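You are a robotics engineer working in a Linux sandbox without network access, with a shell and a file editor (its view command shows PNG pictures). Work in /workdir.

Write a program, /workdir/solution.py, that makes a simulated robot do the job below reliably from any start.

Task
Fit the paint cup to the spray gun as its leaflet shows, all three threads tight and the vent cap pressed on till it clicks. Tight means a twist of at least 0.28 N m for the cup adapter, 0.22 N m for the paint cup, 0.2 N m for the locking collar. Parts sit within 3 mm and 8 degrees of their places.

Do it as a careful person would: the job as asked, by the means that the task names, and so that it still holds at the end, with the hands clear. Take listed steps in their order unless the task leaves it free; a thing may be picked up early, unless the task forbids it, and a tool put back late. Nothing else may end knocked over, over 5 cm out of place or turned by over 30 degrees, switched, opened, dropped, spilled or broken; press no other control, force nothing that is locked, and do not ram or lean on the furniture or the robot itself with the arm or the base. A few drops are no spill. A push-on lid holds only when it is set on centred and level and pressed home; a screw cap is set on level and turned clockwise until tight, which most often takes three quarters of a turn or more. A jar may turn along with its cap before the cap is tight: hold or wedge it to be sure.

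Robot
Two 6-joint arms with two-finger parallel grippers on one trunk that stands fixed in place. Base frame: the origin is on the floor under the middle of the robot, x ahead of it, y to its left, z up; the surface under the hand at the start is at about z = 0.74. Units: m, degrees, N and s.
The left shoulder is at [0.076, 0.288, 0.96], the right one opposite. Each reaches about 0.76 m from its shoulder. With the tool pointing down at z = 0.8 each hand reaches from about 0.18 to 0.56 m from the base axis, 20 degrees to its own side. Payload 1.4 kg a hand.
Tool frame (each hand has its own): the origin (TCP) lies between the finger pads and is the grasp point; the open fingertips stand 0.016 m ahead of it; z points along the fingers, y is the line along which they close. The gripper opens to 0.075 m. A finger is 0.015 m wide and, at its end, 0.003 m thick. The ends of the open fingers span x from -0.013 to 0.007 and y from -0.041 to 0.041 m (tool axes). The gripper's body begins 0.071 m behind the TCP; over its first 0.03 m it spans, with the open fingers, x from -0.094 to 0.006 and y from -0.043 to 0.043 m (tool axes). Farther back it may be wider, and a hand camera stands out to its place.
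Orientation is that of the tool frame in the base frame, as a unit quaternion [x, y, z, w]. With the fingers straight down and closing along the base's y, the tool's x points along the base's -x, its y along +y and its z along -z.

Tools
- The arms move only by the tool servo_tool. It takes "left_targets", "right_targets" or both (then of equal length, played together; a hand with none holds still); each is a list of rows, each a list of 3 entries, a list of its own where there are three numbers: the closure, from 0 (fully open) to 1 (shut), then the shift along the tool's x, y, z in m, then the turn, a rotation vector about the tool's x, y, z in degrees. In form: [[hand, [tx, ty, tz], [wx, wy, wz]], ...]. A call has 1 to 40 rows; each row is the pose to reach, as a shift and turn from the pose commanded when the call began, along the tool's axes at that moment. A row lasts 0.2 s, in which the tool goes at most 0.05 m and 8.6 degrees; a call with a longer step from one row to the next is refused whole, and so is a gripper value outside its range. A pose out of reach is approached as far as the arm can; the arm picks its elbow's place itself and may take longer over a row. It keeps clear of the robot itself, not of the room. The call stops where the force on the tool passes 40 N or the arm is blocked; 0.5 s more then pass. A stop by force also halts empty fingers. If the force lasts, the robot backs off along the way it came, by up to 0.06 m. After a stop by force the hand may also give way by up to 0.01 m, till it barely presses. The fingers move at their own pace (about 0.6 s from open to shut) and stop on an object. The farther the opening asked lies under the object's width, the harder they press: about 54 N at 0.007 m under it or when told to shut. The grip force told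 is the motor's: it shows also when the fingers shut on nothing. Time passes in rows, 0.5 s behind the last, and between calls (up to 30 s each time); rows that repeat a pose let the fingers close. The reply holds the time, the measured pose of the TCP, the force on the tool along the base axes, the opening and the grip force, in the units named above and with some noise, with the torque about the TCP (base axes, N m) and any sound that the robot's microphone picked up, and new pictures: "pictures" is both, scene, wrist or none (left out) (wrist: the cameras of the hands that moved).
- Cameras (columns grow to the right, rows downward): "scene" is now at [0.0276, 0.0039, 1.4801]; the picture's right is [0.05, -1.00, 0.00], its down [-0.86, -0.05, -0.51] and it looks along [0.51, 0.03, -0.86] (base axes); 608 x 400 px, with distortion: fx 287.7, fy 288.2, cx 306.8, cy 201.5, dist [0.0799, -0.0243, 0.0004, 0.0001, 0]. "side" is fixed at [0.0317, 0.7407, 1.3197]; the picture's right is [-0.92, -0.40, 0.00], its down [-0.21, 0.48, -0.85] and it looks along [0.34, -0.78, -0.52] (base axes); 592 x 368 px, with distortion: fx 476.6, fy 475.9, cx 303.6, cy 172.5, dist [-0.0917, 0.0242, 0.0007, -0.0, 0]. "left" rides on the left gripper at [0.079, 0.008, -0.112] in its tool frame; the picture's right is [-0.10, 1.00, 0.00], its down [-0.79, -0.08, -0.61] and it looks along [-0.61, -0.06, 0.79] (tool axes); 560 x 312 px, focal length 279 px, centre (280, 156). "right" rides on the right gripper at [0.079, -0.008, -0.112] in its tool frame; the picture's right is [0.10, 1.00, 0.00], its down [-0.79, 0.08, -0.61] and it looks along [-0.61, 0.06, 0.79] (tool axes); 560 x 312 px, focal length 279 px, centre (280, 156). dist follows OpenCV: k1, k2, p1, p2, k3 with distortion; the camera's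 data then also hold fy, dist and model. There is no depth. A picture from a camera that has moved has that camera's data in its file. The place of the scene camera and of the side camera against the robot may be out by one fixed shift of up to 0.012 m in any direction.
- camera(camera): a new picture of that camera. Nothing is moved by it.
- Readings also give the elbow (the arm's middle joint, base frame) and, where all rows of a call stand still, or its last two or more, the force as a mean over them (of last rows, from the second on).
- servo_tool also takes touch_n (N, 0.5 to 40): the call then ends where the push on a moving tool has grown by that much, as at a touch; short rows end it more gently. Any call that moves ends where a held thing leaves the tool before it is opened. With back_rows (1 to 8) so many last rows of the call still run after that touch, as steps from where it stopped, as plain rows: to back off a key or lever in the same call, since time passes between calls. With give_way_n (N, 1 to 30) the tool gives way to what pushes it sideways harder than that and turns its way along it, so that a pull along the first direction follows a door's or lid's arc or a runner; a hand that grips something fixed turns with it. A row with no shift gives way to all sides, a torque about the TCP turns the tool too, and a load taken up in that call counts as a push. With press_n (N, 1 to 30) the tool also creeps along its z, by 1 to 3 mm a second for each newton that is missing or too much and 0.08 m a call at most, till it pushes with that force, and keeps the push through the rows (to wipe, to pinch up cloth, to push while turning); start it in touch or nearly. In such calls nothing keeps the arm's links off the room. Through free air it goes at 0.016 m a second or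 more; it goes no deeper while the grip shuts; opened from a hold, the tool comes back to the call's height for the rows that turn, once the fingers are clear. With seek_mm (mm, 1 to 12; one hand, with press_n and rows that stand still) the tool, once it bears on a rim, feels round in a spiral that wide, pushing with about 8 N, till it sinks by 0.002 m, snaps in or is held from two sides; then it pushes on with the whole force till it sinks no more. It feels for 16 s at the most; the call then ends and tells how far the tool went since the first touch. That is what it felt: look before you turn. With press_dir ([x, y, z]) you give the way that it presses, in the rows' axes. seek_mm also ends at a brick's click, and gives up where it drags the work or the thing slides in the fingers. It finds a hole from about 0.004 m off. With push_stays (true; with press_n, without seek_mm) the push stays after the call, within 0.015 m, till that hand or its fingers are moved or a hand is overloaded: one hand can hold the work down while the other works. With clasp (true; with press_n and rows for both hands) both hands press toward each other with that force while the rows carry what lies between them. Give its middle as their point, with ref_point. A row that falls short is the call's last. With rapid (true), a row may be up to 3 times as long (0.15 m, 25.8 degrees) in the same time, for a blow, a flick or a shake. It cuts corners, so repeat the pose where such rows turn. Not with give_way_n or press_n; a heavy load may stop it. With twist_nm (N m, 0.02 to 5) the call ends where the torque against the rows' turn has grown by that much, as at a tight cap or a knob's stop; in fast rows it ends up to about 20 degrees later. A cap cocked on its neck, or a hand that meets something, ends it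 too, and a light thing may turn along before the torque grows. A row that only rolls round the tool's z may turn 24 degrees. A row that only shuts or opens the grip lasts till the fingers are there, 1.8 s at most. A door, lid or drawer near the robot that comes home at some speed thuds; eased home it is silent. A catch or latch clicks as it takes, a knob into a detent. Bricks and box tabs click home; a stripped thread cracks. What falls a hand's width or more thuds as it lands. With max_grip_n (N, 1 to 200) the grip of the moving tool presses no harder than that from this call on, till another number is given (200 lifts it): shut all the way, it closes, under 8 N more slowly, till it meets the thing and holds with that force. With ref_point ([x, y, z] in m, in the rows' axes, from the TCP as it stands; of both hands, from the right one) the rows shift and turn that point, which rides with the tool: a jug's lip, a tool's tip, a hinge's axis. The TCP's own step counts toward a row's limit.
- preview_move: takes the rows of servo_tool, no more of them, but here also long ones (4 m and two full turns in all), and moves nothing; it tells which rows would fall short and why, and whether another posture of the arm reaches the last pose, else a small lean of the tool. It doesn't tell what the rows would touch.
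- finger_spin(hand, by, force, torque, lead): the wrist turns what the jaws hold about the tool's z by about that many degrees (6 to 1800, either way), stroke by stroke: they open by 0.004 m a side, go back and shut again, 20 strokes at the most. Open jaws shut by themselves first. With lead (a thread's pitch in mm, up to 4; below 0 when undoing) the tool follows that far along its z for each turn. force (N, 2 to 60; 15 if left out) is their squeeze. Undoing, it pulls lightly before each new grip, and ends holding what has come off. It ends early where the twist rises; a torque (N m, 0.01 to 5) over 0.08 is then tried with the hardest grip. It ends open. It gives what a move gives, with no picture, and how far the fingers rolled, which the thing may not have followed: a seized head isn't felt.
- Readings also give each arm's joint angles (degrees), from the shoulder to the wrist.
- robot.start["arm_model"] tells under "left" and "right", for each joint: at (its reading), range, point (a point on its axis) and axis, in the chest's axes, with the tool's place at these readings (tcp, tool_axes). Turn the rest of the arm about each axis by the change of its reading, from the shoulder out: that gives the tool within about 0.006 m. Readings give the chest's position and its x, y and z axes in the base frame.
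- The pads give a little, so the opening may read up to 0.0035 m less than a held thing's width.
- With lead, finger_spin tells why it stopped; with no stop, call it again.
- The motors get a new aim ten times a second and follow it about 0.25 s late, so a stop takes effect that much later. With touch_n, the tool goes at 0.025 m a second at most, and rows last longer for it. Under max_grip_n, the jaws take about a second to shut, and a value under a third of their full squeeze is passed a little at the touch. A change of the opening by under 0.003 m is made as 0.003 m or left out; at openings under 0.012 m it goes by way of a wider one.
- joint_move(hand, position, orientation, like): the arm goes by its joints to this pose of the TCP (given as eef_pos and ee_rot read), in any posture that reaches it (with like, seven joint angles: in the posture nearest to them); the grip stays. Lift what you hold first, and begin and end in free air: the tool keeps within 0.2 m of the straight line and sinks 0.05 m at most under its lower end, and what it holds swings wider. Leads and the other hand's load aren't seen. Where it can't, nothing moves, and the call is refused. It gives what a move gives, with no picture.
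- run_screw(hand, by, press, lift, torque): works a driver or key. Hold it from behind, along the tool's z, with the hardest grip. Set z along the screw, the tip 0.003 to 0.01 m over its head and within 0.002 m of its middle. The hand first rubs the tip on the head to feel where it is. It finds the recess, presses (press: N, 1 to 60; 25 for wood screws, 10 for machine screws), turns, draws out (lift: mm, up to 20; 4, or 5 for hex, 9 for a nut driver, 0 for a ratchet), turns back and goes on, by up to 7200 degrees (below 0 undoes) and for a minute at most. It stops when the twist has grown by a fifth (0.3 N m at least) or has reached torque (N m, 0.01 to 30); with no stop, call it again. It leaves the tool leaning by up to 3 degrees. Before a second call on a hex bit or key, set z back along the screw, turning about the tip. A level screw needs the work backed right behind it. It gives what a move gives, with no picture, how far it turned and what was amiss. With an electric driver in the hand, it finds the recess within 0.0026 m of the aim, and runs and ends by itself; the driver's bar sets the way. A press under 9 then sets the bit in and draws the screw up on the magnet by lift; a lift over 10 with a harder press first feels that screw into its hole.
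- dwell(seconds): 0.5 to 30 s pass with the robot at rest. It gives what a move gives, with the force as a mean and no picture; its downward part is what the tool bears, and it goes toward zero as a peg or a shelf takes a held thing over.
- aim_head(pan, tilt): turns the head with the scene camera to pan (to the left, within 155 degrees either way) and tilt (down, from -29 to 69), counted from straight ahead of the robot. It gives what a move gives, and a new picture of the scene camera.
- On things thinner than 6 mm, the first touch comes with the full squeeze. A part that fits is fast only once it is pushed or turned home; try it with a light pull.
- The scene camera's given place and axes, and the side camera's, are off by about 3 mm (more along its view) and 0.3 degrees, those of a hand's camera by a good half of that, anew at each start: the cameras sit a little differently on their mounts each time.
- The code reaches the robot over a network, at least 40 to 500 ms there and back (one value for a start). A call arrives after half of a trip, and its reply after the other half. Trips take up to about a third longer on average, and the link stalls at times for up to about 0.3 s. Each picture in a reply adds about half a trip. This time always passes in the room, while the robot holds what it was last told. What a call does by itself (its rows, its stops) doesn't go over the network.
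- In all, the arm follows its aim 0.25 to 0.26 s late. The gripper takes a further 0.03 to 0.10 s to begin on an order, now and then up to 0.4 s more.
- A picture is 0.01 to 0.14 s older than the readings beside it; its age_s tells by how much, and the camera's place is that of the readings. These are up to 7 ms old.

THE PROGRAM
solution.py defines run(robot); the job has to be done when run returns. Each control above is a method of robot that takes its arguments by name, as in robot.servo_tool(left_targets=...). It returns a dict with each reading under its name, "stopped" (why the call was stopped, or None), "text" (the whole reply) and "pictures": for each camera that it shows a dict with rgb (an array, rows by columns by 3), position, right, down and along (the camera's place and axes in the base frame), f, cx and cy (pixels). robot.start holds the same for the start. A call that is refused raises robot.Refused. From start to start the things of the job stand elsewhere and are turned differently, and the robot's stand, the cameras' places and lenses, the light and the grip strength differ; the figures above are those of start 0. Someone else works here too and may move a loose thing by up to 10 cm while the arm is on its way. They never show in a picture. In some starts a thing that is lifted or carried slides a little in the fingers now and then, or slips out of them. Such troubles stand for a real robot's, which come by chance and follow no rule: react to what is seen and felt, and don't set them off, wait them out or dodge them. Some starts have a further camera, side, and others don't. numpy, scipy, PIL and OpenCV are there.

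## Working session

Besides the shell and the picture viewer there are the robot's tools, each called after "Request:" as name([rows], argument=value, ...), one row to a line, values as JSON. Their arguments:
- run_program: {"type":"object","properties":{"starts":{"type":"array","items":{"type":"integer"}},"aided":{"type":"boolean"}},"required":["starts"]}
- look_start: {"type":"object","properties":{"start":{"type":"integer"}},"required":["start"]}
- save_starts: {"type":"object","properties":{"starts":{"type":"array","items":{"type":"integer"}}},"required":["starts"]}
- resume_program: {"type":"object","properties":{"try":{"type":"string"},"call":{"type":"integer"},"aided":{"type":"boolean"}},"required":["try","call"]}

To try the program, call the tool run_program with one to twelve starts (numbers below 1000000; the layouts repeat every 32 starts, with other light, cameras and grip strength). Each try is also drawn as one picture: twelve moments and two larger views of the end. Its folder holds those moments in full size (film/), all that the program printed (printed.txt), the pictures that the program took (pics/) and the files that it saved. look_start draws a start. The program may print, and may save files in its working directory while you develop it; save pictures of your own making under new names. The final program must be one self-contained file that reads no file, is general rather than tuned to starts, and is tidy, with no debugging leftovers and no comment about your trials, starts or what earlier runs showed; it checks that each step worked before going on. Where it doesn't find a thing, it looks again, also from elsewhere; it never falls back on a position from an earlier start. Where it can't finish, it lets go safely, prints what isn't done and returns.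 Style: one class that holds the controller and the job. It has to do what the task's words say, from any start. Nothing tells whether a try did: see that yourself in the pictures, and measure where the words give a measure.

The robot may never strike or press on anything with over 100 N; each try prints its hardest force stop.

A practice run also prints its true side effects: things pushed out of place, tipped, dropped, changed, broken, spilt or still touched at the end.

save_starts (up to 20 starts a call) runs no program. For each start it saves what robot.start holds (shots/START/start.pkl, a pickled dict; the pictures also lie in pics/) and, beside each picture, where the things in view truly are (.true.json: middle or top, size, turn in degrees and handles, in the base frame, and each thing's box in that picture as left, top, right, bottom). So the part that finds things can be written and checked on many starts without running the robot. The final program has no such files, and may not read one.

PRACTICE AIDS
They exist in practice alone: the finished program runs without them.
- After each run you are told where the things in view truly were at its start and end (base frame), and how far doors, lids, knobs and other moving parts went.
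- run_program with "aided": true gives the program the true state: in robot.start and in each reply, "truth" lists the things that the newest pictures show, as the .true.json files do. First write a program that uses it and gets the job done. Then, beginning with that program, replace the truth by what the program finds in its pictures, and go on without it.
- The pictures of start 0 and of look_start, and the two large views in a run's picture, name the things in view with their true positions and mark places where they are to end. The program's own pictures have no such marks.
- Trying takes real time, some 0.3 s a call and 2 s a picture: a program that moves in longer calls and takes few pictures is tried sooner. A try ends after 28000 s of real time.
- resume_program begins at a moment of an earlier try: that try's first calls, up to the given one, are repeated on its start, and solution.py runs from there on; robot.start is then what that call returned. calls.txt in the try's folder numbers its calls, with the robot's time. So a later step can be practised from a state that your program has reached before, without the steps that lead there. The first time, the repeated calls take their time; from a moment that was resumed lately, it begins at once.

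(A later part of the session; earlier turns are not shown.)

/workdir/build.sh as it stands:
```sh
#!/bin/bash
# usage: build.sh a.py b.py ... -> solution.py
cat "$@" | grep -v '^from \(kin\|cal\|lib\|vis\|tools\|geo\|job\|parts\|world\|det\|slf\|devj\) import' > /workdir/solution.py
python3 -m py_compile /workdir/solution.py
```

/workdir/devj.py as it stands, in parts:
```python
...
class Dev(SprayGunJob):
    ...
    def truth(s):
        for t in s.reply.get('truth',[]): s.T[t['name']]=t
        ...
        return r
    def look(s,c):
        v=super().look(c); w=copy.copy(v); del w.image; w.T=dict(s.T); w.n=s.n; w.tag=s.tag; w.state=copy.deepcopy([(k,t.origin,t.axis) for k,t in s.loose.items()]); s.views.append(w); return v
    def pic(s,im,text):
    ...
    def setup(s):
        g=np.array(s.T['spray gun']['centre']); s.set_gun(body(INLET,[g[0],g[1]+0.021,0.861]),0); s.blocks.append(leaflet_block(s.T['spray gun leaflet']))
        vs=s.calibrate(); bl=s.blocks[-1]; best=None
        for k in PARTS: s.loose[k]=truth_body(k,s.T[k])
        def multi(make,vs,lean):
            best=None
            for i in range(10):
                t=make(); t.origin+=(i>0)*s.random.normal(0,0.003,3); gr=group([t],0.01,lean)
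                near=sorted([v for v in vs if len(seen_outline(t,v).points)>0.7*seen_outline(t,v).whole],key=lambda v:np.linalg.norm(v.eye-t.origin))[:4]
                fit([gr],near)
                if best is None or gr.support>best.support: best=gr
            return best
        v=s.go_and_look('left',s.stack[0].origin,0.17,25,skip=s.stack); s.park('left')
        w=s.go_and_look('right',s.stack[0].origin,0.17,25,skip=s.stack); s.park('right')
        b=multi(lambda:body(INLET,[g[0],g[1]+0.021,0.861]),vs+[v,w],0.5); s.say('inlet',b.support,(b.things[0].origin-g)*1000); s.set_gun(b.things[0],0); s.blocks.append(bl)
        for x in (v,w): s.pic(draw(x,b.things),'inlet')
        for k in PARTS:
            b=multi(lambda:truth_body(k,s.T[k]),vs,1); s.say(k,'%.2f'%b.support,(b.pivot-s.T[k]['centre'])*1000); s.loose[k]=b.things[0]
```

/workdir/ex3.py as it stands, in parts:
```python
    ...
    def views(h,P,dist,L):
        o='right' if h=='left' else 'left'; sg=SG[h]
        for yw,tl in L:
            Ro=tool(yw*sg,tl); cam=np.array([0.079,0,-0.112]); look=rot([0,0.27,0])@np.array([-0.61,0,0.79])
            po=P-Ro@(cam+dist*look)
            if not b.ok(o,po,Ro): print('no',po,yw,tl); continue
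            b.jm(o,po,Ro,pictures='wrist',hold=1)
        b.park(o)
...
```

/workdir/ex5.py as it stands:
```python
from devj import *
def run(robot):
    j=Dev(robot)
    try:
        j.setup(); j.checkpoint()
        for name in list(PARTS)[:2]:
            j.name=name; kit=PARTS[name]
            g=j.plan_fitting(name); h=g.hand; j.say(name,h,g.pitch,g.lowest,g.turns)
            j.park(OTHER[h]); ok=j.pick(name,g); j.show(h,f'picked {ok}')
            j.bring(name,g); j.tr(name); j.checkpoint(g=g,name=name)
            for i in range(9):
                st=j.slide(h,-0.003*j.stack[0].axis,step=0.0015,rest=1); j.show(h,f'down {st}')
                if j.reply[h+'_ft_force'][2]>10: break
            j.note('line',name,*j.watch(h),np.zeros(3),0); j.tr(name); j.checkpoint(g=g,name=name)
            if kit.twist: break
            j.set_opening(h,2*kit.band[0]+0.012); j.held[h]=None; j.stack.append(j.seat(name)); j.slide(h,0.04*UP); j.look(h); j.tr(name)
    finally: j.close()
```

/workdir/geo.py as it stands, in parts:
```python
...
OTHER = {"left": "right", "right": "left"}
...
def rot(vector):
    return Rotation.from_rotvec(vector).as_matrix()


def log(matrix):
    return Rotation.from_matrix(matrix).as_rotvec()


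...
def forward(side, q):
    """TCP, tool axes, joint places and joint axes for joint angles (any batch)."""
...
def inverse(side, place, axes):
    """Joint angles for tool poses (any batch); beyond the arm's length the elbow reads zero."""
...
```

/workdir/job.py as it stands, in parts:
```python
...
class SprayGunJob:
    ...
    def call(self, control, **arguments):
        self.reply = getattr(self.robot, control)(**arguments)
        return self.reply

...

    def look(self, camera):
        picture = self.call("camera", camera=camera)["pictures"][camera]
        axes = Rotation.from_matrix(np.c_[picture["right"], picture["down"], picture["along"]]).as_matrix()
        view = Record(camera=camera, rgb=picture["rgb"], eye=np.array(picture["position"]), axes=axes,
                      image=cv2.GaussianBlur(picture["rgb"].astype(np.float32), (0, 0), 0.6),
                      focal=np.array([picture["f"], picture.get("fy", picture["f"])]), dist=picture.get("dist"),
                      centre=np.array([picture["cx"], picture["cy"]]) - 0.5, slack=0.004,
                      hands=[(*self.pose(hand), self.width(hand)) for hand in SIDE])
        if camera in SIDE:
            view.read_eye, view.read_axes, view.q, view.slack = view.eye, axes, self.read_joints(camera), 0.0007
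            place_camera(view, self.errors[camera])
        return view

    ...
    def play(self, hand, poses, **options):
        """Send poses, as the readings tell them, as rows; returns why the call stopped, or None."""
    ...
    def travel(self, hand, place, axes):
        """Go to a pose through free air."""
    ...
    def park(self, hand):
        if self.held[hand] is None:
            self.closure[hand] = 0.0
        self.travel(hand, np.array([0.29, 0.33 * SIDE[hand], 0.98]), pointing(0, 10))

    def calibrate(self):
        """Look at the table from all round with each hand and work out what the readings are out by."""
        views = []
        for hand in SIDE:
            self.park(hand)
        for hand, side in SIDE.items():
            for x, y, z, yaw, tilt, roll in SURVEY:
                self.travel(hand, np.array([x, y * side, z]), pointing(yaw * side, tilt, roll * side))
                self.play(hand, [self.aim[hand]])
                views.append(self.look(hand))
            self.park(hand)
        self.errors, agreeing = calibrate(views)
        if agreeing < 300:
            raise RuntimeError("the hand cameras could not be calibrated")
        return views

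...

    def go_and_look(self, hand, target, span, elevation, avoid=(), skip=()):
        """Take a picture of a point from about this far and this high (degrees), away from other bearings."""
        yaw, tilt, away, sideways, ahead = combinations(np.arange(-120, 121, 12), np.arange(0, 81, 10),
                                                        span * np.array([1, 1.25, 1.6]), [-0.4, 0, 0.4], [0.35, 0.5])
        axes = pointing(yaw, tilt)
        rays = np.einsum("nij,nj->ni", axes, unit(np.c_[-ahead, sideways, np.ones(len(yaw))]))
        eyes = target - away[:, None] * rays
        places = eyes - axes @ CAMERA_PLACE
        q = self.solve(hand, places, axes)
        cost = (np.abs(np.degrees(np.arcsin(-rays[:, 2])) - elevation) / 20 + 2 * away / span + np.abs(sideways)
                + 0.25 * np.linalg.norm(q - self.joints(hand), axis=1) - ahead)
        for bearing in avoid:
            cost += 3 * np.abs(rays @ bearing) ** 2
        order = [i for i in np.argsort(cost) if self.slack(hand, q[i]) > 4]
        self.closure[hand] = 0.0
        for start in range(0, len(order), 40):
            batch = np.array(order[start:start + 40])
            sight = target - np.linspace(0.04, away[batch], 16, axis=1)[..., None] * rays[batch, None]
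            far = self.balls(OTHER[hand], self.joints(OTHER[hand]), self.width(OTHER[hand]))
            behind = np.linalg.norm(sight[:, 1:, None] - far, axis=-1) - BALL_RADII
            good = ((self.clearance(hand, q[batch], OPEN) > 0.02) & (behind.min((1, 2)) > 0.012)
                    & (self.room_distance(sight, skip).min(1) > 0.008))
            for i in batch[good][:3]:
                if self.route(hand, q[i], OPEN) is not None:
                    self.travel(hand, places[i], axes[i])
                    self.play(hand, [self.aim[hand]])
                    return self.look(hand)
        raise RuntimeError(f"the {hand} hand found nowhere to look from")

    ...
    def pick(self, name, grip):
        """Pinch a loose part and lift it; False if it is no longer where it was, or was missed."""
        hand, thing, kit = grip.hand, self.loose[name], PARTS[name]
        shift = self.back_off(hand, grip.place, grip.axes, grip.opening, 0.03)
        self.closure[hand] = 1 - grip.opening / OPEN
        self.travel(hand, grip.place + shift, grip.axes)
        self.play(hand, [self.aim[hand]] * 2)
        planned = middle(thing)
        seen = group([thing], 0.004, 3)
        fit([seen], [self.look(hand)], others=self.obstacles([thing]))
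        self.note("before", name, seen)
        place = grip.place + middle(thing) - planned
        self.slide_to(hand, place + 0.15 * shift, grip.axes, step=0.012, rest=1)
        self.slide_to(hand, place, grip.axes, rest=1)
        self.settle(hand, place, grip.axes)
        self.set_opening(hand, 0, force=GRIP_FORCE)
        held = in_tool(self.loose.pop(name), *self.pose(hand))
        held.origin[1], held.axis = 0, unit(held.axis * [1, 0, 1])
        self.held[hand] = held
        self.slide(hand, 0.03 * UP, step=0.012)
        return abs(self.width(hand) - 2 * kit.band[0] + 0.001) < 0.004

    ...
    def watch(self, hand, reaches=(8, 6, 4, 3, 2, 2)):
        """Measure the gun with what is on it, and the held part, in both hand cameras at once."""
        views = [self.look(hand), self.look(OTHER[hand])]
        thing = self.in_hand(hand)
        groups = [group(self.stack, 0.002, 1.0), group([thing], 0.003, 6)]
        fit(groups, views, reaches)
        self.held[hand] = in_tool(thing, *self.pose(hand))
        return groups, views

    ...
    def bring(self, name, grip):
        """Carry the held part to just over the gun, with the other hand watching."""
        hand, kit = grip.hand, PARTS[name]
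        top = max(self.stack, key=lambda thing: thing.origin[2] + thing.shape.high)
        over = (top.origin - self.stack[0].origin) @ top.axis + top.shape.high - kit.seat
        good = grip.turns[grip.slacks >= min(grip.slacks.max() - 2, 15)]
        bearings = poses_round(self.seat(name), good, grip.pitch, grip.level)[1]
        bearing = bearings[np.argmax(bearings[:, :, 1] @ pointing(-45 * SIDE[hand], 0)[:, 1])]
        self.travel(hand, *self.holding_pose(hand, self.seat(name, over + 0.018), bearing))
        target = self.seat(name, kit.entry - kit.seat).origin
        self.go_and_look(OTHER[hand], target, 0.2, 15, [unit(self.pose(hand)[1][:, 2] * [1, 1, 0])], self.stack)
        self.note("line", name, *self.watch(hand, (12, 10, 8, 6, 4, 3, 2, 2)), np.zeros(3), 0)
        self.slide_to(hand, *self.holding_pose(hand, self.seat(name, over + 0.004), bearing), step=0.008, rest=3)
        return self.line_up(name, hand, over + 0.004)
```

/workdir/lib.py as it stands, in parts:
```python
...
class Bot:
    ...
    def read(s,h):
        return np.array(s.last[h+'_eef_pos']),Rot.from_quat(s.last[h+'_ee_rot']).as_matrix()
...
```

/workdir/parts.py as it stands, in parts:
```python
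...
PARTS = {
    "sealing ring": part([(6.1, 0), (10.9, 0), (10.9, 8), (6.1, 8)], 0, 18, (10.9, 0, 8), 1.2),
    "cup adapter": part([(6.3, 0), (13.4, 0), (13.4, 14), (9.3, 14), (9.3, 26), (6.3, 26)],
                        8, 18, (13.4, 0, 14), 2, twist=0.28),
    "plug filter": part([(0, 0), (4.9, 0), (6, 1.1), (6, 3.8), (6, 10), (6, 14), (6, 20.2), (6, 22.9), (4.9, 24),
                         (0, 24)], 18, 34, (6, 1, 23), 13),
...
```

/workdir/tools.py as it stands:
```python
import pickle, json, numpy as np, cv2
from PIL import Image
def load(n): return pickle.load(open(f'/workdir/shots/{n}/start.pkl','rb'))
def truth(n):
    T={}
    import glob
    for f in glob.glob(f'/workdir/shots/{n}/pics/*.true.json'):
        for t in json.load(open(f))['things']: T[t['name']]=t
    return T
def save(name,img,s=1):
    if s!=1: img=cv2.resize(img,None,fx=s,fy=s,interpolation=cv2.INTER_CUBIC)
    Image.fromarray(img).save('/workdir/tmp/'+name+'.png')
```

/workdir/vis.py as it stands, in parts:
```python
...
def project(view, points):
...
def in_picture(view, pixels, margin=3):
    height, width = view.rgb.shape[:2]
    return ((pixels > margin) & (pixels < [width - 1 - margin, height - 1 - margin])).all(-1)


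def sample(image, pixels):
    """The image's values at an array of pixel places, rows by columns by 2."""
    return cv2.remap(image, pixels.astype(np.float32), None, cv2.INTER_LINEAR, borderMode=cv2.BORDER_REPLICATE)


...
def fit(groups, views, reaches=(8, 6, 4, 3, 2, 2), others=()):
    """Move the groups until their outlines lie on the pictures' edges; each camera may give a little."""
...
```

```bash
cd /workdir; python3 - <<'E'
s=open('job.py').read()
s=s.replace('''    def look(self, camera):
        picture = self.call("camera", camera=camera)["pictures"][camera]
''','''    def look(self, *hands, rest=1):
        """Pictures from these hands' cameras, taken together with the arms at rest."""
        rows = {hand + "_targets": [[self.closure[hand], [0, 0, 0], [0, 0, 0]]] * rest for hand in hands}
        pictures = self.call("servo_tool", pictures="wrist", **rows)["pictures"]
        return [self.view(hand, pictures[hand]) for hand in hands]

    def view(self, camera, picture):
''')
s=s.replace('''                self.play(hand, [self.aim[hand]])
                views.append(self.look(hand))''','''                views += self.look(hand)''')
s=s.replace('''                    self.travel(hand, places[i], axes[i])
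                    self.play(hand, [self.aim[hand]])
                    return self.look(hand)''','''                    return self.travel(hand, places[i], axes[i])''').replace('def go_and_look','def face').replace('self.go_and_look','self.face').replace('Take a picture of a point from about this far and this high (degrees), away from other bearings.','Turn a camera on a point from about this far and this high (degrees), across other bearings.')
s=s.replace('''        self.play(hand, [self.aim[hand]] * 2)
        planned''','''        planned''').replace("fit([seen], [self.look(hand)], others","fit([seen], self.look(hand), others").replace("views = [self.look(hand), self.look(OTHER[hand])]","views = self.look(hand, OTHER[hand])")
open('job.py','w').write(s)
s=open('devj.py').read()
s=s.replace("def look(s,c):\n        v=super().look(c)","def view(s,c,p):\n        v=super().view(c,p)")
s=s.replace("v=s.go_and_look('left',s.stack[0].origin,0.17,25,skip=s.stack); s.park('left')","s.face('left',s.stack[0].origin,0.17,25,skip=s.stack); v,=s.look('left'); s.park('left')").replace("w=s.go_and_look('right',s.stack[0].origin,0.17,25,skip=s.stack); s.park('right')","s.face('right',s.stack[0].origin,0.17,25,skip=s.stack); w,=s.look('right'); s.park('right')")
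open('devj.py','w').write(s)
E
cat > b.sh <<'E'
#!/bin/bash
cd /workdir; ./build.sh geo.py slf.py vis.py parts.py $( [ -f det.py ] && echo det.py ) job.py devj.py "$@"
E
chmod +x b.sh; ./b.sh ex5.py; wc -l geo.py slf.py vis.py parts.py job.py
```

```text
  146 geo.py
  110 slf.py
  249 vis.py
   32 parts.py
  456 job.py
  993 total
```

Request:
run_program(starts=[4], aided=true)

```text
start 4: the program ran to its end; ended at 225 s after 113 calls; force stops 0; side effects: sg adapter is still touched; picture: runs/011_start4/film.png
truly, at the start (base frame, m): sealing ring middle [0.463, 0.169, 0.753], turned -56.0 degrees; plug filter middle [0.289, 0.086, 0.761], turned 178.0 degrees; cup liner middle [0.337, 0.351, 0.771], turned 131.0 degrees; paint strainer middle [0.499, -0.193, 0.757], turned -7.0 degrees; cup lid middle [0.33, -0.093, 0.763], turned 57.0 degrees; cup adapter middle [0.395, 0.147, 0.762], turned 95.0 degrees; paint cup middle [0.251, 0.025, 0.78], turned -136.0 degrees; locking collar middle [0.496, -0.101, 0.767], turned -81.0 degrees; vent cap middle [0.46, -0.274, 0.756], turned 125.0 degrees; spray gun middle [0.397, 0.036, 0.817], turned -90.0 degrees; gun parts board middle [0.377, 0.053, 0.791], turned -90.0 degrees; spray gun leaflet middle [0.661, 0.047, 0.873], turned -91.0 degrees
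truly, at the end (base frame, m): sealing ring middle [0.552, 0.008, 0.744], turned -48.0 degrees; plug filter middle [0.289, 0.086, 0.761], turned 178.0 degrees; cup liner middle [0.337, 0.351, 0.771], turned 131.0 degrees; cup lid middle [0.33, -0.093, 0.763], turned 57.0 degrees; cup adapter middle [0.413, 0.052, 0.892], turned 148.0 degrees; paint cup middle [0.251, 0.025, 0.78], turned -136.0 degrees; locking collar middle [0.496, -0.101, 0.767], turned -81.0 degrees; vent cap middle [0.46, -0.274, 0.756], turned 125.0 degrees; spray gun middle [0.397, 0.035, 0.817], turned -89.0 degrees; gun parts board middle [0.377, 0.053, 0.791], turned -90.0 degrees; spray gun leaflet middle [0.661, 0.047, 0.873], turned -91.0 degrees
```

```bash
cd /workdir; cat $(ls -d runs/* | tail -1)/log.txt
```

```text
[42 93] inlet 0.3805457152093441 [ 0.1 18.3 42. ]
[42 93] sealing ring 0.66 [-3.2 -0.5 -2.3]
[42 93] cup adapter 0.61 [-3.  -1.  -1.7]
[42 93] plug filter 0.68 [-2.8 -1.2 -0.9]
[42 93] paint cup 0.61 [-2.6 -1.2  0.6]
[42 93] cup liner 0.69 [-3.8 -0.3 -0.9]
[42 93] paint strainer 0.72 [-3.8 -1.2 -0.8]
[42 93] cup lid 0.64 [-2.9 -1.   0.3]
[42 93] locking collar 0.76 [-3.2 -1.5 -1.3]
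[42 93] vent cap 0.70 [-2.9 -0.5 -2.6]
[42 93] CHECKPOINT 42 []
[42 93] sealing ring left 15.0 0.0012000000000000344 [  0.   5.  10.  15.  20.  25.  30.  35.  40.  45. 245. 250. 255. 260. 265. 270. 275. 280. 285. 290. 295. 300. 305. 310. 315. 320. 325. 330. 335. 340. 345. 350. 355.]
[45 104] before sealing ring sup 0.78 n 111 moved [ 0.7 -1.9 -1.2] vs truth [-2.6 -2.4 -3.5]
[52 116] picked True part [ 62.2 112.4 -87.8] tcp [456.2 166.2 792.1] lag [-1.2  0.2 -4.9] F [-0.2, 1.2, -1.3] T [-0.01, -0.02, 0.01] w 0.0201 21.9
[55 123] line sealing ring sup 0.32 0.70 n 260 115 stack moved [-0.3 -0.3  0.8] ax [0.  0.1] part moved [ 1.2 -2.  -0.6] off [0. 0. 0.] ang 0.0
[57 127] line sealing ring sup 0.35 0.69 n 223 115 stack moved [ 0.3  0.2 -0.2] ax [0.  0.3] part moved [ 0.2 -0.1  0.3] off [ 0.2  0.5 -2.6] ang 0.3
[59 130] line sealing ring sup 0.37 0.64 n 207 122 stack moved [ 0.5  0.5 -0.2] ax [0.  0.2] part moved [-0.3 -0.1 -0.1] off [ 0.9  0.5 -0.3] ang 0.0
[61 134] line sealing ring sup 0.36 0.68 n 201 116 stack moved [ 0.4  0.4 -0.1] ax [0.2 0.2] part moved [ 0.1  0.1 -0.1] off [0.9 0.3 0.2] ang 0.2
[63 138] line sealing ring sup 0.40 0.69 n 205 115 stack moved [0.4 0.6 0. ] ax [0.2 0.4] part moved [ 0.1  0.  -0. ] off [0.7 0.6 0.1] ang 0.5
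[65 141] line sealing ring sup 0.42 0.67 n 205 120 stack moved [ 0.3  0.3 -0.1] ax [0.1 0.5] part moved [ 0.2  0.  -0. ] off [0.7 0.7 0. ] ang 0.4
[66 143]    truth sealing ring foot [ 3. 22. 23.] yaw -120.0 tilt 1 gun [0.397, 0.036, 0.817] -90.0 0
[66 143] CHECKPOINT 66 ['g', 'name']
[67 145] down None part [ 1.5  0.2 21.1] tcp [396.2  60.9 901.5] lag [-0.5  0.2  0.7] F [0.9, -0.1, 0.6] T [0.02, -0.03, 0.0] w 0.0201 22.6
[68 146] down None part [ 1.8 -0.1 19.4] tcp [396.4  60.6 899.8] lag [-0.2 -0.1  1.9] F [0.0, 0.0, -0.4] T [0.01, 0.0, 0.01] w 0.0201 22.4
[69 148] down None part [ 2.2 -0.5 18.2] tcp [396.7  60.2 898.6] lag [ 0.1 -0.5  3.6] F [0.1, -0.3, -0.3] T [0.01, 0.01, 0.03] w 0.0201 22.7
[70 150] down None part [ 2.7 -0.4 17.7] tcp [397.3  60.5 898. ] lag [ 0.7 -0.3  6. ] F [1.6, -1.0, 2.8] T [-0.01, 0.03, 0.04] w 0.0201 22.8
[71 151] down None part [ 1.9 -1.8 17.8] tcp [396.4  59.1 898.1] lag [-0.2 -1.5  8.8] F [1.7, -0.8, 4.0] T [-0.03, 0.0, 0.01] w 0.0201 22.7
[72 153] down None part [ 2.4 -1.1 17.3] tcp [396.9  59.7 897.6] lag [ 0.3 -0.9 11.3] F [-0.9, 0.3, 7.1] T [-0.03, 0.03, -0.01] w 0.0201 22.2
[73 154] down None part [ 2.6 -1.2 17.3] tcp [397.1  59.8 897.6] lag [ 0.5 -0.8 14.3] F [0.1, 0.4, 7.2] T [-0.08, 0.0, -0.04] w 0.0201 22.3
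[74 156] down None part [ 3.  -1.5 17.3] tcp [397.4  59.4 897.5] lag [ 0.8 -1.1 17.1] F [-0.8, 0.6, 9.5] T [-0.11, 0.01, 0.0] w 0.0201 22.0
[75 157] down None part [ 3.3 -1.6 17.2] tcp [397.6  59.4 897.4] lag [ 0.9 -1.2 19.8] F [0.2, 0.2, 9.1] T [-0.1, 0.01, -0.03] w 0.0201 22.2
[76 158] line sealing ring sup 0.40 0.71 n 171 117 stack moved [ 0.2 -1.1  0. ] ax [0.1 0.4] part moved [ 0.1 -0.4  0.2] off [0. 0. 0.] ang 0.0
[76 158]    truth sealing ring foot [ 7. 21. 18.] yaw -120.0 tilt 1 gun [0.397, 0.035, 0.817] -90.0 1
[76 158] CHECKPOINT 76 ['g', 'name']
[79 162]    truth sealing ring foot [ 155.  -27. -121.] yaw -48.0 tilt 180 gun [0.397, 0.035, 0.817] -90.0 0
[79 162] cup adapter left 45.0 0.0020000000000000347 [  0.   5.  10.  15.  20.  25.  30.  35.  40.  45. 250. 255. 260. 265. 270. 275. 280. 285. 290. 295. 300. 305. 310. 315. 320. 325. 330. 335. 340. 345. 350. 355.]
[82 171] before cup adapter sup 0.36 n 184 moved [0.7 1.6 0.3] vs truth [-2.3  0.6 -1.4]
[89 182] picked True part [ -7.1  94.2 -92.6] tcp [393.2 156.3 793.5] lag [-2.9  1.  -4.1] F [-0.7, -0.5, -0.8] T [0.05, 0.01, 0.02] w 0.0258 23.1
[92 190] line cup adapter sup 0.31 0.33 n 345 222 stack moved [0.  1.  0.1] ax [0.1 0.2] part moved [-0.8 -0.5 -1.4] off [0. 0. 0.] ang 0.0
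[94 193] line cup adapter sup 0.32 0.32 n 341 223 stack moved [0.1 0.5 0. ] ax [0.  0.3] part moved [ 0.  -0.1 -1. ] off [ 0.9  0.1 -2.4] ang 1.0
[96 197] line cup adapter sup 0.34 0.44 n 322 225 stack moved [ 0.   0.4 -0.3] ax [0.2 0.5] part moved [ 0.1  0.5 -1.7] off [ 0.4 -0.1 -0. ] ang 3.4
[98 200] line cup adapter sup 0.30 0.73 n 252 225 stack moved [0.3 0.1 0. ] ax [0.3 0.8] part moved [ 0.2 -0.1 -0.9] off [-0.2  2.5  4.1] ang 1.4
[100 204] line cup adapter sup 0.33 0.69 n 250 234 stack moved [ 0.4  0.4 -0.2] ax [0.  0.7] part moved [-0.2 -0.2 -0.4] off [ 3.4 -1.1  4.1] ang 0.5
[102 207] line cup adapter sup 0.34 0.73 n 335 230 stack moved [ 0.2  0.  -0. ] ax [0.3 0.7] part moved [-0.   0.1  0.3] off [ 0.4  0.3 -1.2] ang 0.3
[103 210]    truth cup adapter foot [ 6. 24. 25.] yaw 148.0 tilt 1 gun [0.397, 0.035, 0.817] -90.0 0
[103 210] CHECKPOINT 103 ['g', 'name']
[104 211] down None part [ 1.8 -1.1 17.8] tcp [396.9  62.3 908.5] lag [-3.2  0.2 -0.2] F [0.0, -0.1, -1.0] T [-0.02, 0.0, 0.0] w 0.0258 22.5
[105 213] down None part [ 1.4 -0.8 14.6] tcp [396.5  62.6 905.3] lag [-3.5  0.4 -0.3] F [-0.5, -0.9, -0.5] T [0.0, 0.04, -0.02] w 0.0258 22.2
[106 214] down None part [ 1.4 -0.3 10.9] tcp [396.5  63.  901.7] lag [-3.5  1.  -1. ] F [-0.5, 0.1, -0.1] T [0.02, 0.01, 0.0] w 0.0258 22.4
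[107 216] down None part [ 2.4 -1.3 10. ] tcp [397.4  62.1 900.7] lag [-2.5 -0.   0.9] F [0.4, 0.3, 0.1] T [0.01, 0.0, 0.04] w 0.0258 22.0
[108 217] down None part [ 4.  -1.7 10.3] tcp [398.8  61.8 901. ] lag [-1.  -0.3  3.9] F [0.1, 0.3, 1.6] T [0.01, 0.04, 0.04] w 0.0258 22.5
[109 219] down None part [ 6.1 -3.5 10.4] tcp [400.7  60.2 901. ] lag [ 1.1 -2.1  6.6] F [-0.5, 0.8, 1.4] T [0.05, 0.01, -0.02] w 0.0258 22.0
[110 220] down None part [ 8.1 -4.6 10. ] tcp [402.4  59.2 900.4] lag [ 3.  -3.1  8.8] F [0.3, 0.5, 2.9] T [0.0, 0.02, -0.01] w 0.0258 22.5
[111 222] down None part [ 9.2 -5.3  9.9] tcp [403.4  58.6 900.3] lag [ 4.2 -3.8 11.5] F [-0.4, 0.3, 2.1] T [-0.01, 0.02, -0.04] w 0.0258 22.2
[112 224] down None part [12.2 -6.4  9.2] tcp [406.1  57.7 899.5] lag [ 7.2 -4.8 13.3] F [-1.6, 0.6, 2.6] T [-0.03, 0.07, -0.02] w 0.0258 22.4
[113 225] line cup adapter sup 0.31 0.72 n 311 200 stack moved [ 0.4 -0.4 -0.1] ax [0.6 0.6] part moved [ 0.6 -0.3  0.2] off [0. 0. 0.] ang 0.0
[113 225]    truth cup adapter foot [16. 17. 18.] yaw 148.0 tilt 4 gun [0.397, 0.035, 0.817] -89.0 0
[113 225] CHECKPOINT 113 ['g', 'name']
```

View /workdir/runs/011_start4/sheet0.png

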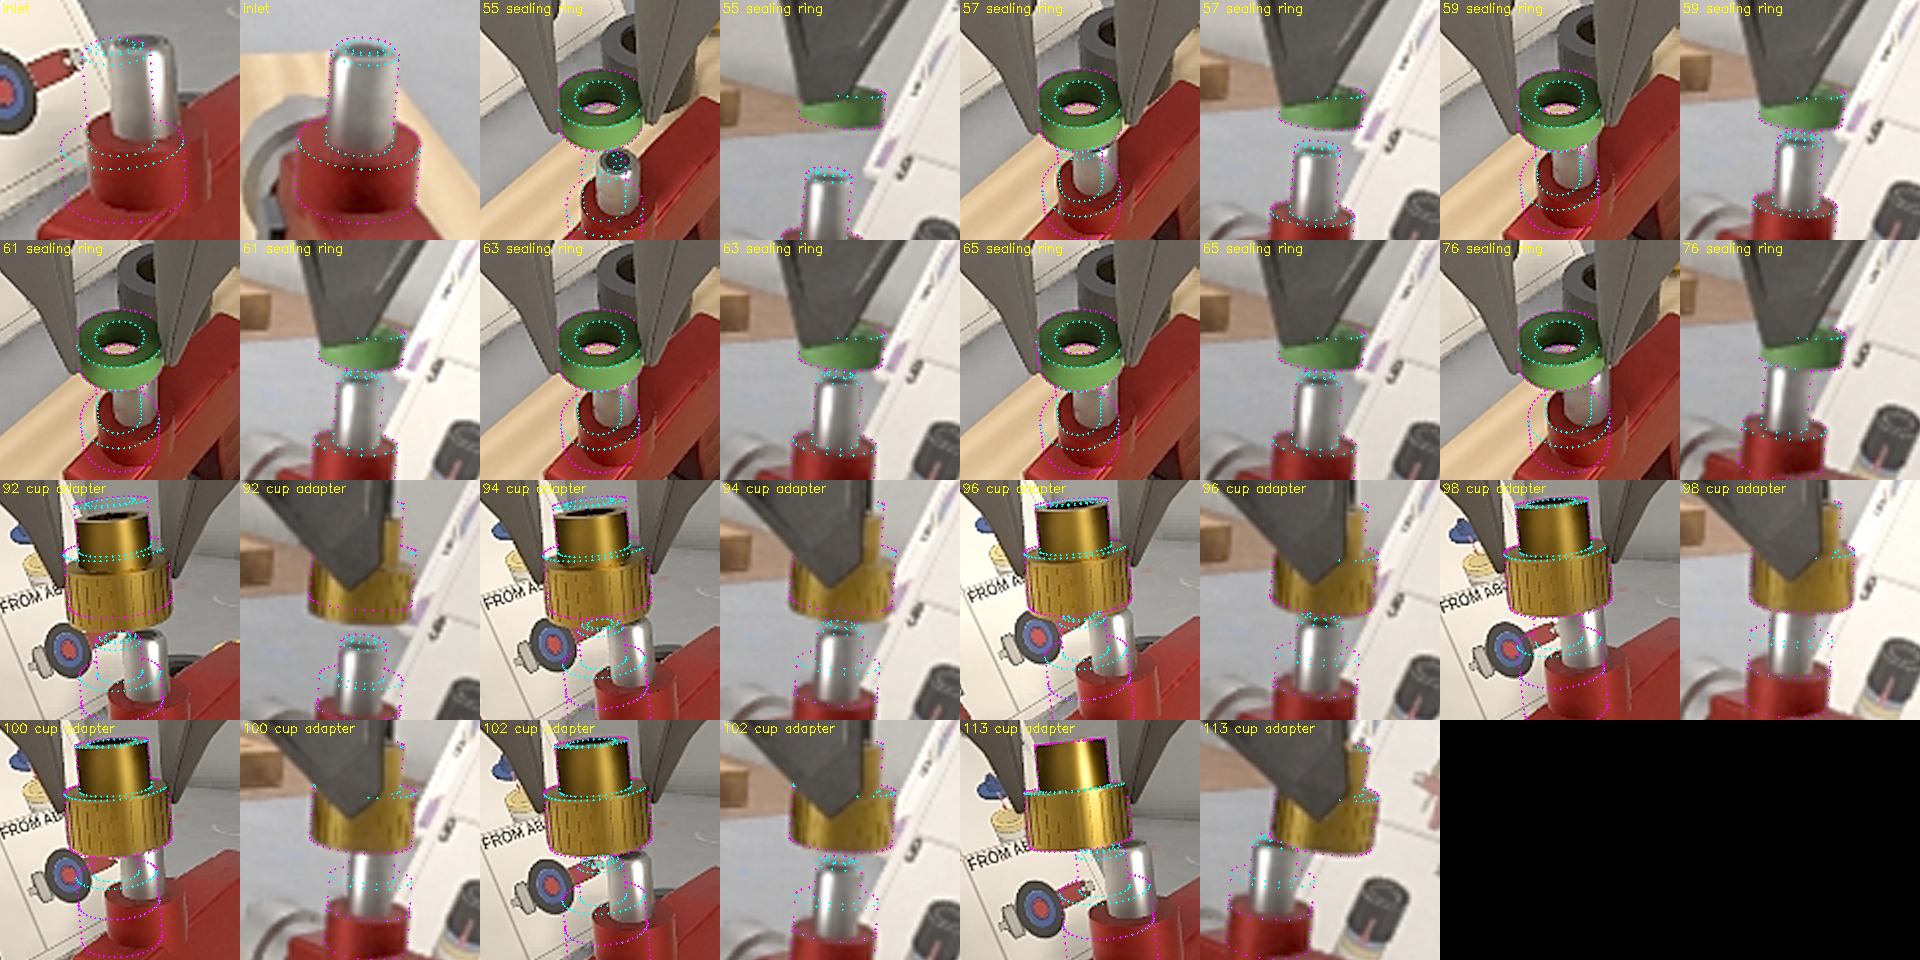

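```bash
cd /workdir; cat > c1.py <<'E'
from devj import *
from tools import load,truth,save
import glob
def mk(cam,p):
    axes=np.c_[p['right'],p['down'],p['along']]
    return Record(camera=cam,rgb=p['rgb'],eye=np.array(p['position']),axes=Rotation.from_matrix(axes).as_matrix(),image=cv2.GaussianBlur(p['rgb'].astype(np.float32),(0,0),0.6),focal=np.array([p['f'],p.get('fy',p['f'])]),dist=p.get('dist'),centre=np.array([p['cx'],p['cy']])-0.5,slack=0.004,hands=[])
if __name__=='__main__':
  # hue / saturation of everything saturated near each part, and of the board
  ims=[]; W=500
  fig={k:np.zeros((400,720,3),np.uint8) for k in ('a',)}
  data={k:[] for k in list(PARTS)+['spray gun','wood','table']}
  for d in sorted(glob.glob('shots/*')):
    n=int(d.split('/')[1]); s=load(n); T=truth(n)
    for cam in ('scene','side'):
        if cam not in s['pictures']: continue
        v=mk(cam,s['pictures'][cam]); vis={t['name'] for t in json.load(open(f'{d}/pics/000_{cam}.true.json'))['things'] if 'box' in t}
        g=np.array(T['spray gun']['centre'])
        for k,pts in (('wood',[g+[-0.1,y,-0.068] for y in(-0.1,0,0.1)]),):
            uv=project(v,np.array(pts))
            data[k].append(np.median(sample(v.image,uv[None])[0],0))
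        for k in list(PARTS)+['spray gun']:
            if k not in vis: continue
            c=project(v,np.array(T[k]['centre'])); r=int(max(T[k]['size'])/2*v.focal[0]/np.linalg.norm(v.eye-T[k]['centre']))+3
            if not in_picture(v,c,r+1): continue
            crop=v.image[int(c[1])-r:int(c[1])+r+1,int(c[0])-r:int(c[0])+r+1].reshape(-1,3); sat=(crop.max(1)-crop.min(1))/(crop.max(1)+10)
            if k in('paint cup','cup liner','locking collar'): continue
            w=data['wood'][-1]; dd=np.linalg.norm(np.log(crop+8)-np.log(crop+8).mean(1,keepdims=True)-(np.log(w+8)-np.log(w+8).mean())*0.6,axis=1)
            data[k].append(np.median(crop[np.argsort(-dd)[:max(3,len(dd)//12)]],0))
  for k,a in data.items():
    if not a: continue
    a=np.array(a); h=cv2.cvtColor((a[None]/255).astype(np.float32),cv2.COLOR_RGB2HSV)[0]; hh=(h[:,0]+60)%360-60
    print(k,len(a),'hue',np.percentile(hh,[3,15,50,85,97]),'sat',np.percentile(h[:,1]*100,[3,15,50,85,97]),'val',np.percentile(h[:,2]*100,[3,50,97]))
E
python3 c1.py
```

```text
sealing ring 71 hue [  7.8  62.6  82.7  96.7 105.4] sat [37.5 46.3 65.9 75.  80.7] val [16.5 26.3 61.7]
cup adapter 70 hue [33.2 34.3 35.6 38.7 41.1] sat [57.7 81.8 90.7 94.5 96.4] val [27.7 42.8 62.1]
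plug filter 66 hue [23.8 24.9 26.5 28.9 31.4] sat [56.5 63.9 72.7 77.6 80.4] val [33.7 54.1 73.2]
paint strainer 72 hue [10.1 39.7 41.9 43.8 44.9] sat [61.3 70.8 85.5 93.7 95.5] val [25.5 42.1 72.8]
cup lid 70 hue [  4.2 221.3 223.1 225.1 230.7] sat [38.9 52.8 67.9 75.4 89.3] val [28.4 36.4 51.4]
vent cap 58 hue [ 0.9  4.4  9.1 11.8 39.9] sat [49.6 68.2 76.4 84.8 91.3] val [19.3 38.  61.7]
spray gun 73 hue [ 4.   5.3  6.4  9.7 16.9] sat [53.3 68.9 85.2 88.9 91.2] val [31.  39.3 54.2]
wood 74 hue [29.5 32.1 34.8 39.7 42.7] sat [17.5 37.2 41.8 46.6 52.6] val [40.7 65.4 81.4]
```

```bash
cd /workdir; cat > k1.py <<'E'
from devj import *
from tools import load
np.set_printoptions(precision=2,suppress=True,linewidth=220)
L=pickle.load(open('runs/011_start4/calls.pkl','rb')); s=load(4); h='left'
p=np.array(s[h+'_eef_pos']); R=Rotation.from_quat(s[h+'_ee_rot']).as_matrix()
for i,(c,k,r) in enumerate(L):
    if h+'_targets' in k:
        row=k[h+'_targets'][-1]; p=p+R@row[1]; R=R@rot(np.radians(row[2]))
    pr=np.array(r[h+'_eef_pos']); Rr=Rotation.from_quat(r[h+'_ee_rot']).as_matrix()
    q=inverse(1,pr,Rr); qc=inverse(1,p,R); _,_,P,A=forward(1,q); tau=np.cross(A,pr-P)@r[h+'_ft_force']+A@r[h+'_torque']
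    if 43<=i+1<=77 or i+1>102: print(i+1,r['clock'],'dq',np.degrees(qc-q),'tau',-tau)
print(L[74][2]['text'])
E
python3 k1.py
```

```text
43 100.5 dq [-0.28  0.04 -0.12 -0.11 -0.02 -0.03] tau [ 0.1   0.05 -0.05 -0.1  -0.06 -0.01]
44 103.4 dq [ 0.18  0.4  -0.64 -0.07  0.37  0.34] tau [-0.08 -0.5  -0.57 -0.3   0.06  0.  ]
45 104.5 dq [ 0.18  0.41 -0.64 -0.09  0.37  0.34] tau [ 0.17  0.24  0.28  0.12 -0.06 -0.  ]
46 106.5 dq [ 0.09  0.43 -0.34  0.01  0.2   0.13] tau [ 0.06 -0.29 -0.37 -0.2  -0.04  0.03]
47 107.8 dq [-0.05  0.05  0.18 -0.23 -0.03 -0.16] tau [ 0.07  0.04  0.2   0.16 -0.03  0.02]
48 109.2 dq [-0.11 -0.31  0.22 -0.11 -0.21 -0.26] tau [ 0.1  -0.14 -0.07 -0.01 -0.01 -0.  ]
49 110.5 dq [-0.06 -0.73  0.46 -0.24 -0.09 -0.03] tau [-0.35 -0.18 -0.14 -0.02  0.14 -0.07]
50 111.8 dq [-0.11 -0.48  0.23 -0.25 -0.07  0.12] tau [-0.13 -0.4   0.08  0.27  0.03 -0.03]
51 114.3 dq [ 0.1  -0.15  0.07 -0.16 -0.05 -0.12] tau [-0.01  0.4   0.8   0.55 -0.02 -0.01]
52 115.9 dq [-0.06 -0.58 -0.19  0.37 -0.13 -0.18] tau [ 0.46 -0.59 -0.45 -0.09 -0.17  0.04]
53 119.1 dq [ 0.11 -0.31 -0.2   0.21  0.06 -0.19] tau [ 0.23 -0.3  -0.2  -0.02 -0.11  0.04]
54 122.2 dq [ 0.13 -0.33 -0.18  0.22  0.06 -0.28] tau [ 0.29 -0.24 -0.09  0.06 -0.12  0.01]
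55 123.4 dq [ 0.12 -0.34 -0.14  0.19  0.06 -0.29] tau [-0.05 -0.04  0.02  0.04  0.   -0.  ]
56 125.8 dq [ 0.21 -0.54  0.67 -0.63  0.32 -0.15] tau [-0.27  0.19  0.   -0.11  0.09 -0.04]
57 126.9 dq [ 0.2  -0.52  0.63 -0.61  0.32 -0.16] tau [ 0.04  0.06  0.38  0.34  0.04 -0.03]
58 129.3 dq [ 0.18 -0.51  0.62 -0.64  0.29 -0.18] tau [ 0.09  0.21  0.14  0.02 -0.   -0.03]
59 130.4 dq [ 0.18 -0.51  0.62 -0.64  0.29 -0.18] tau [ 0.09  0.2   0.26  0.11 -0.02 -0.01]
60 132.8 dq [ 0.14 -0.45  0.49 -0.6   0.26 -0.12] tau [-0.05 -0.02  0.18  0.2   0.01  0.02]
61 134.0 dq [ 0.13 -0.43  0.45 -0.58  0.26 -0.13] tau [ 0.11  0.13 -0.01 -0.12 -0.02  0.  ]
62 136.4 dq [-0.02 -0.17 -0.   -0.26  0.02 -0.06] tau [-0.07  0.04  0.01  0.02  0.03 -0.02]
63 137.5 dq [-0.01 -0.19  0.03 -0.27  0.02 -0.05] tau [ 0.21 -0.   -0.11 -0.12 -0.07 -0.02]
64 139.9 dq [-0.26 -0.03 -0.27 -0.05 -0.44 -0.42] tau [-0.49  0.38  0.33  0.09  0.18 -0.03]
65 141.0 dq [-0.26 -0.03 -0.27 -0.05 -0.44 -0.42] tau [-0.26  0.11 -0.03 -0.12  0.1  -0.06]
66 143.4 dq [-0.19 -0.1  -0.12 -0.19 -0.59 -0.36] tau [ 0.   -0.17 -0.2  -0.11 -0.01 -0.  ]
67 144.9 dq [-0.19 -0.03  0.2  -0.33 -0.52 -0.37] tau [ 0.17  0.3   0.38  0.21 -0.1   0.03]
68 146.4 dq [-0.22  0.15  0.2  -0.28 -0.55 -0.3 ] tau [ 0.01 -0.16 -0.1  -0.   -0.01 -0.01]
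69 148.0 dq [-0.25  0.34  0.29 -0.34 -0.59 -0.34] tau [-0.05 -0.12 -0.02  0.05  0.03 -0.04]
70 149.5 dq [-0.06  0.38  0.78 -0.82 -0.22 -0.18] tau [ 0.05  1.2   1.19  0.42  0.01 -0.02]
71 151.0 dq [-0.28  0.77  0.81 -1.01 -0.28 -0.25] tau [ 0.11  1.7   1.51  0.45 -0.03  0.02]
72 152.6 dq [-0.17  0.86  1.23 -1.52 -0.27 -0.24] tau [-0.11  2.71  1.46 -0.28  0.07 -0.02]
73 154.1 dq [-0.11  1.1   1.56 -1.95 -0.16 -0.19] tau [ 0.12  2.86  1.76 -0.03 -0.01  0.04]
74 155.6 dq [-0.18  1.35  1.8  -2.24 -0.32 -0.25] tau [ 0.03  3.72  2.09 -0.24  0.06 -0.03]
75 157.2 dq [-0.15  1.81  1.71 -2.25 -0.26 -0.24] tau [0.08 3.62 2.3  0.03 0.03 0.03]
76 158.3 dq [-0.16  1.9   1.57 -2.07 -0.27 -0.2 ] tau [-0.17  3.06  1.85 -0.05  0.1  -0.01]
77 160.1 dq [-0.21  0.69  0.49 -0.58 -0.86 -0.24] tau [ 0.31  0.42  0.27 -0.   -0.14  0.04]
103 209.7 dq [-0.15 -0.24 -0.03 -0.86 -0.12 -0.3 ] tau [-0.26 -0.7  -0.77 -0.34  0.12 -0.12]
104 211.2 dq [-0.17  0.06  0.31 -1.23  0.02 -0.19] tau [-0.03 -0.38 -0.31 -0.09  0.01 -0.01]
105 212.8 dq [-0.17  0.14  0.18 -1.19  0.02 -0.19] tau [-0.45 -0.23 -0.2  -0.09  0.19 -0.05]
106 214.3 dq [-0.1   0.11  0.05 -1.04  0.01 -0.27] tau [-0.08 -0.1  -0.21 -0.13  0.02 -0.01]
107 215.8 dq [-0.16  0.26  0.15 -0.9  -0.04 -0.26] tau [ 0.24  0.05  0.09  0.05 -0.11 -0.  ]
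108 217.3 dq [-0.1   0.56  0.3  -0.87 -0.08 -0.29] tau [ 0.17  0.59  0.48  0.14 -0.04 -0.03]
109 218.9 dq [-0.16  0.63  0.59 -0.62 -0.03 -0.22] tau [ 0.15  0.46  0.16 -0.04 -0.06  0.04]
110 220.5 dq [-0.17  0.78  0.64 -0.19 -0.11 -0.27] tau [ 0.24  1.15  0.97  0.34 -0.04  0.03]
111 222.0 dq [-0.13  1.    0.85 -0.25 -0.   -0.26] tau [-0.02  0.8   0.54  0.14  0.07  0.01]
112 223.5 dq [-0.03  1.02  0.81  0.61  0.05 -0.28] tau [-0.17  0.88  0.28 -0.06  0.16 -0.06]
113 224.6 dq [-0.07  1.04  0.79  0.62  0.02 -0.31] tau [-0.24  0.99  0.69  0.2   0.17 -0.06]
clock: 157.2
left_eef_pos: [0.4066, 0.0759, 0.8949]
left_ee_rot: [0.413, 0.907, -0.04, 0.075]
left_ft_force: [0.2, 0.2, 9.1]
left_torque: [-0.1, 0.01, -0.03]
left_grip_width: 0.0201
left_finger_force: 22.2
left_joint angles: [33.2, 33.9, 0.0, 79.0, 58.0, 86.8, -15.5]
left_elbow: [0.1999, 0.208, 1.1788]
right_eef_pos: [0.3256, -0.0263, 0.925]
right_ee_rot: [-0.363, 0.831, 0.171, 0.386]
right_ft_force: [-0.2, -0.3, -0.2]
right_torque: [0.0, 0.01, 0.01]
right_grip_width: 0.0751
right_finger_force: 0.0
right_joint angles: [45.2, -4.7, 0.0, 134.2, 0.5, 88.3, -1.1]
right_elbow: [0.0591, -0.301, 1.2231]
left joints allow a turn about the tool's z of: [100.0, -140.0]
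chest position: [0.0, 0.0001, 0.96]
chest axes: [[1.0, 0.0, 0.0002], [0.0, 1.0, 0.0], [-0.0002, 0.0, 1.0]]
head pan, tilt: [15.8, 66.0]
```

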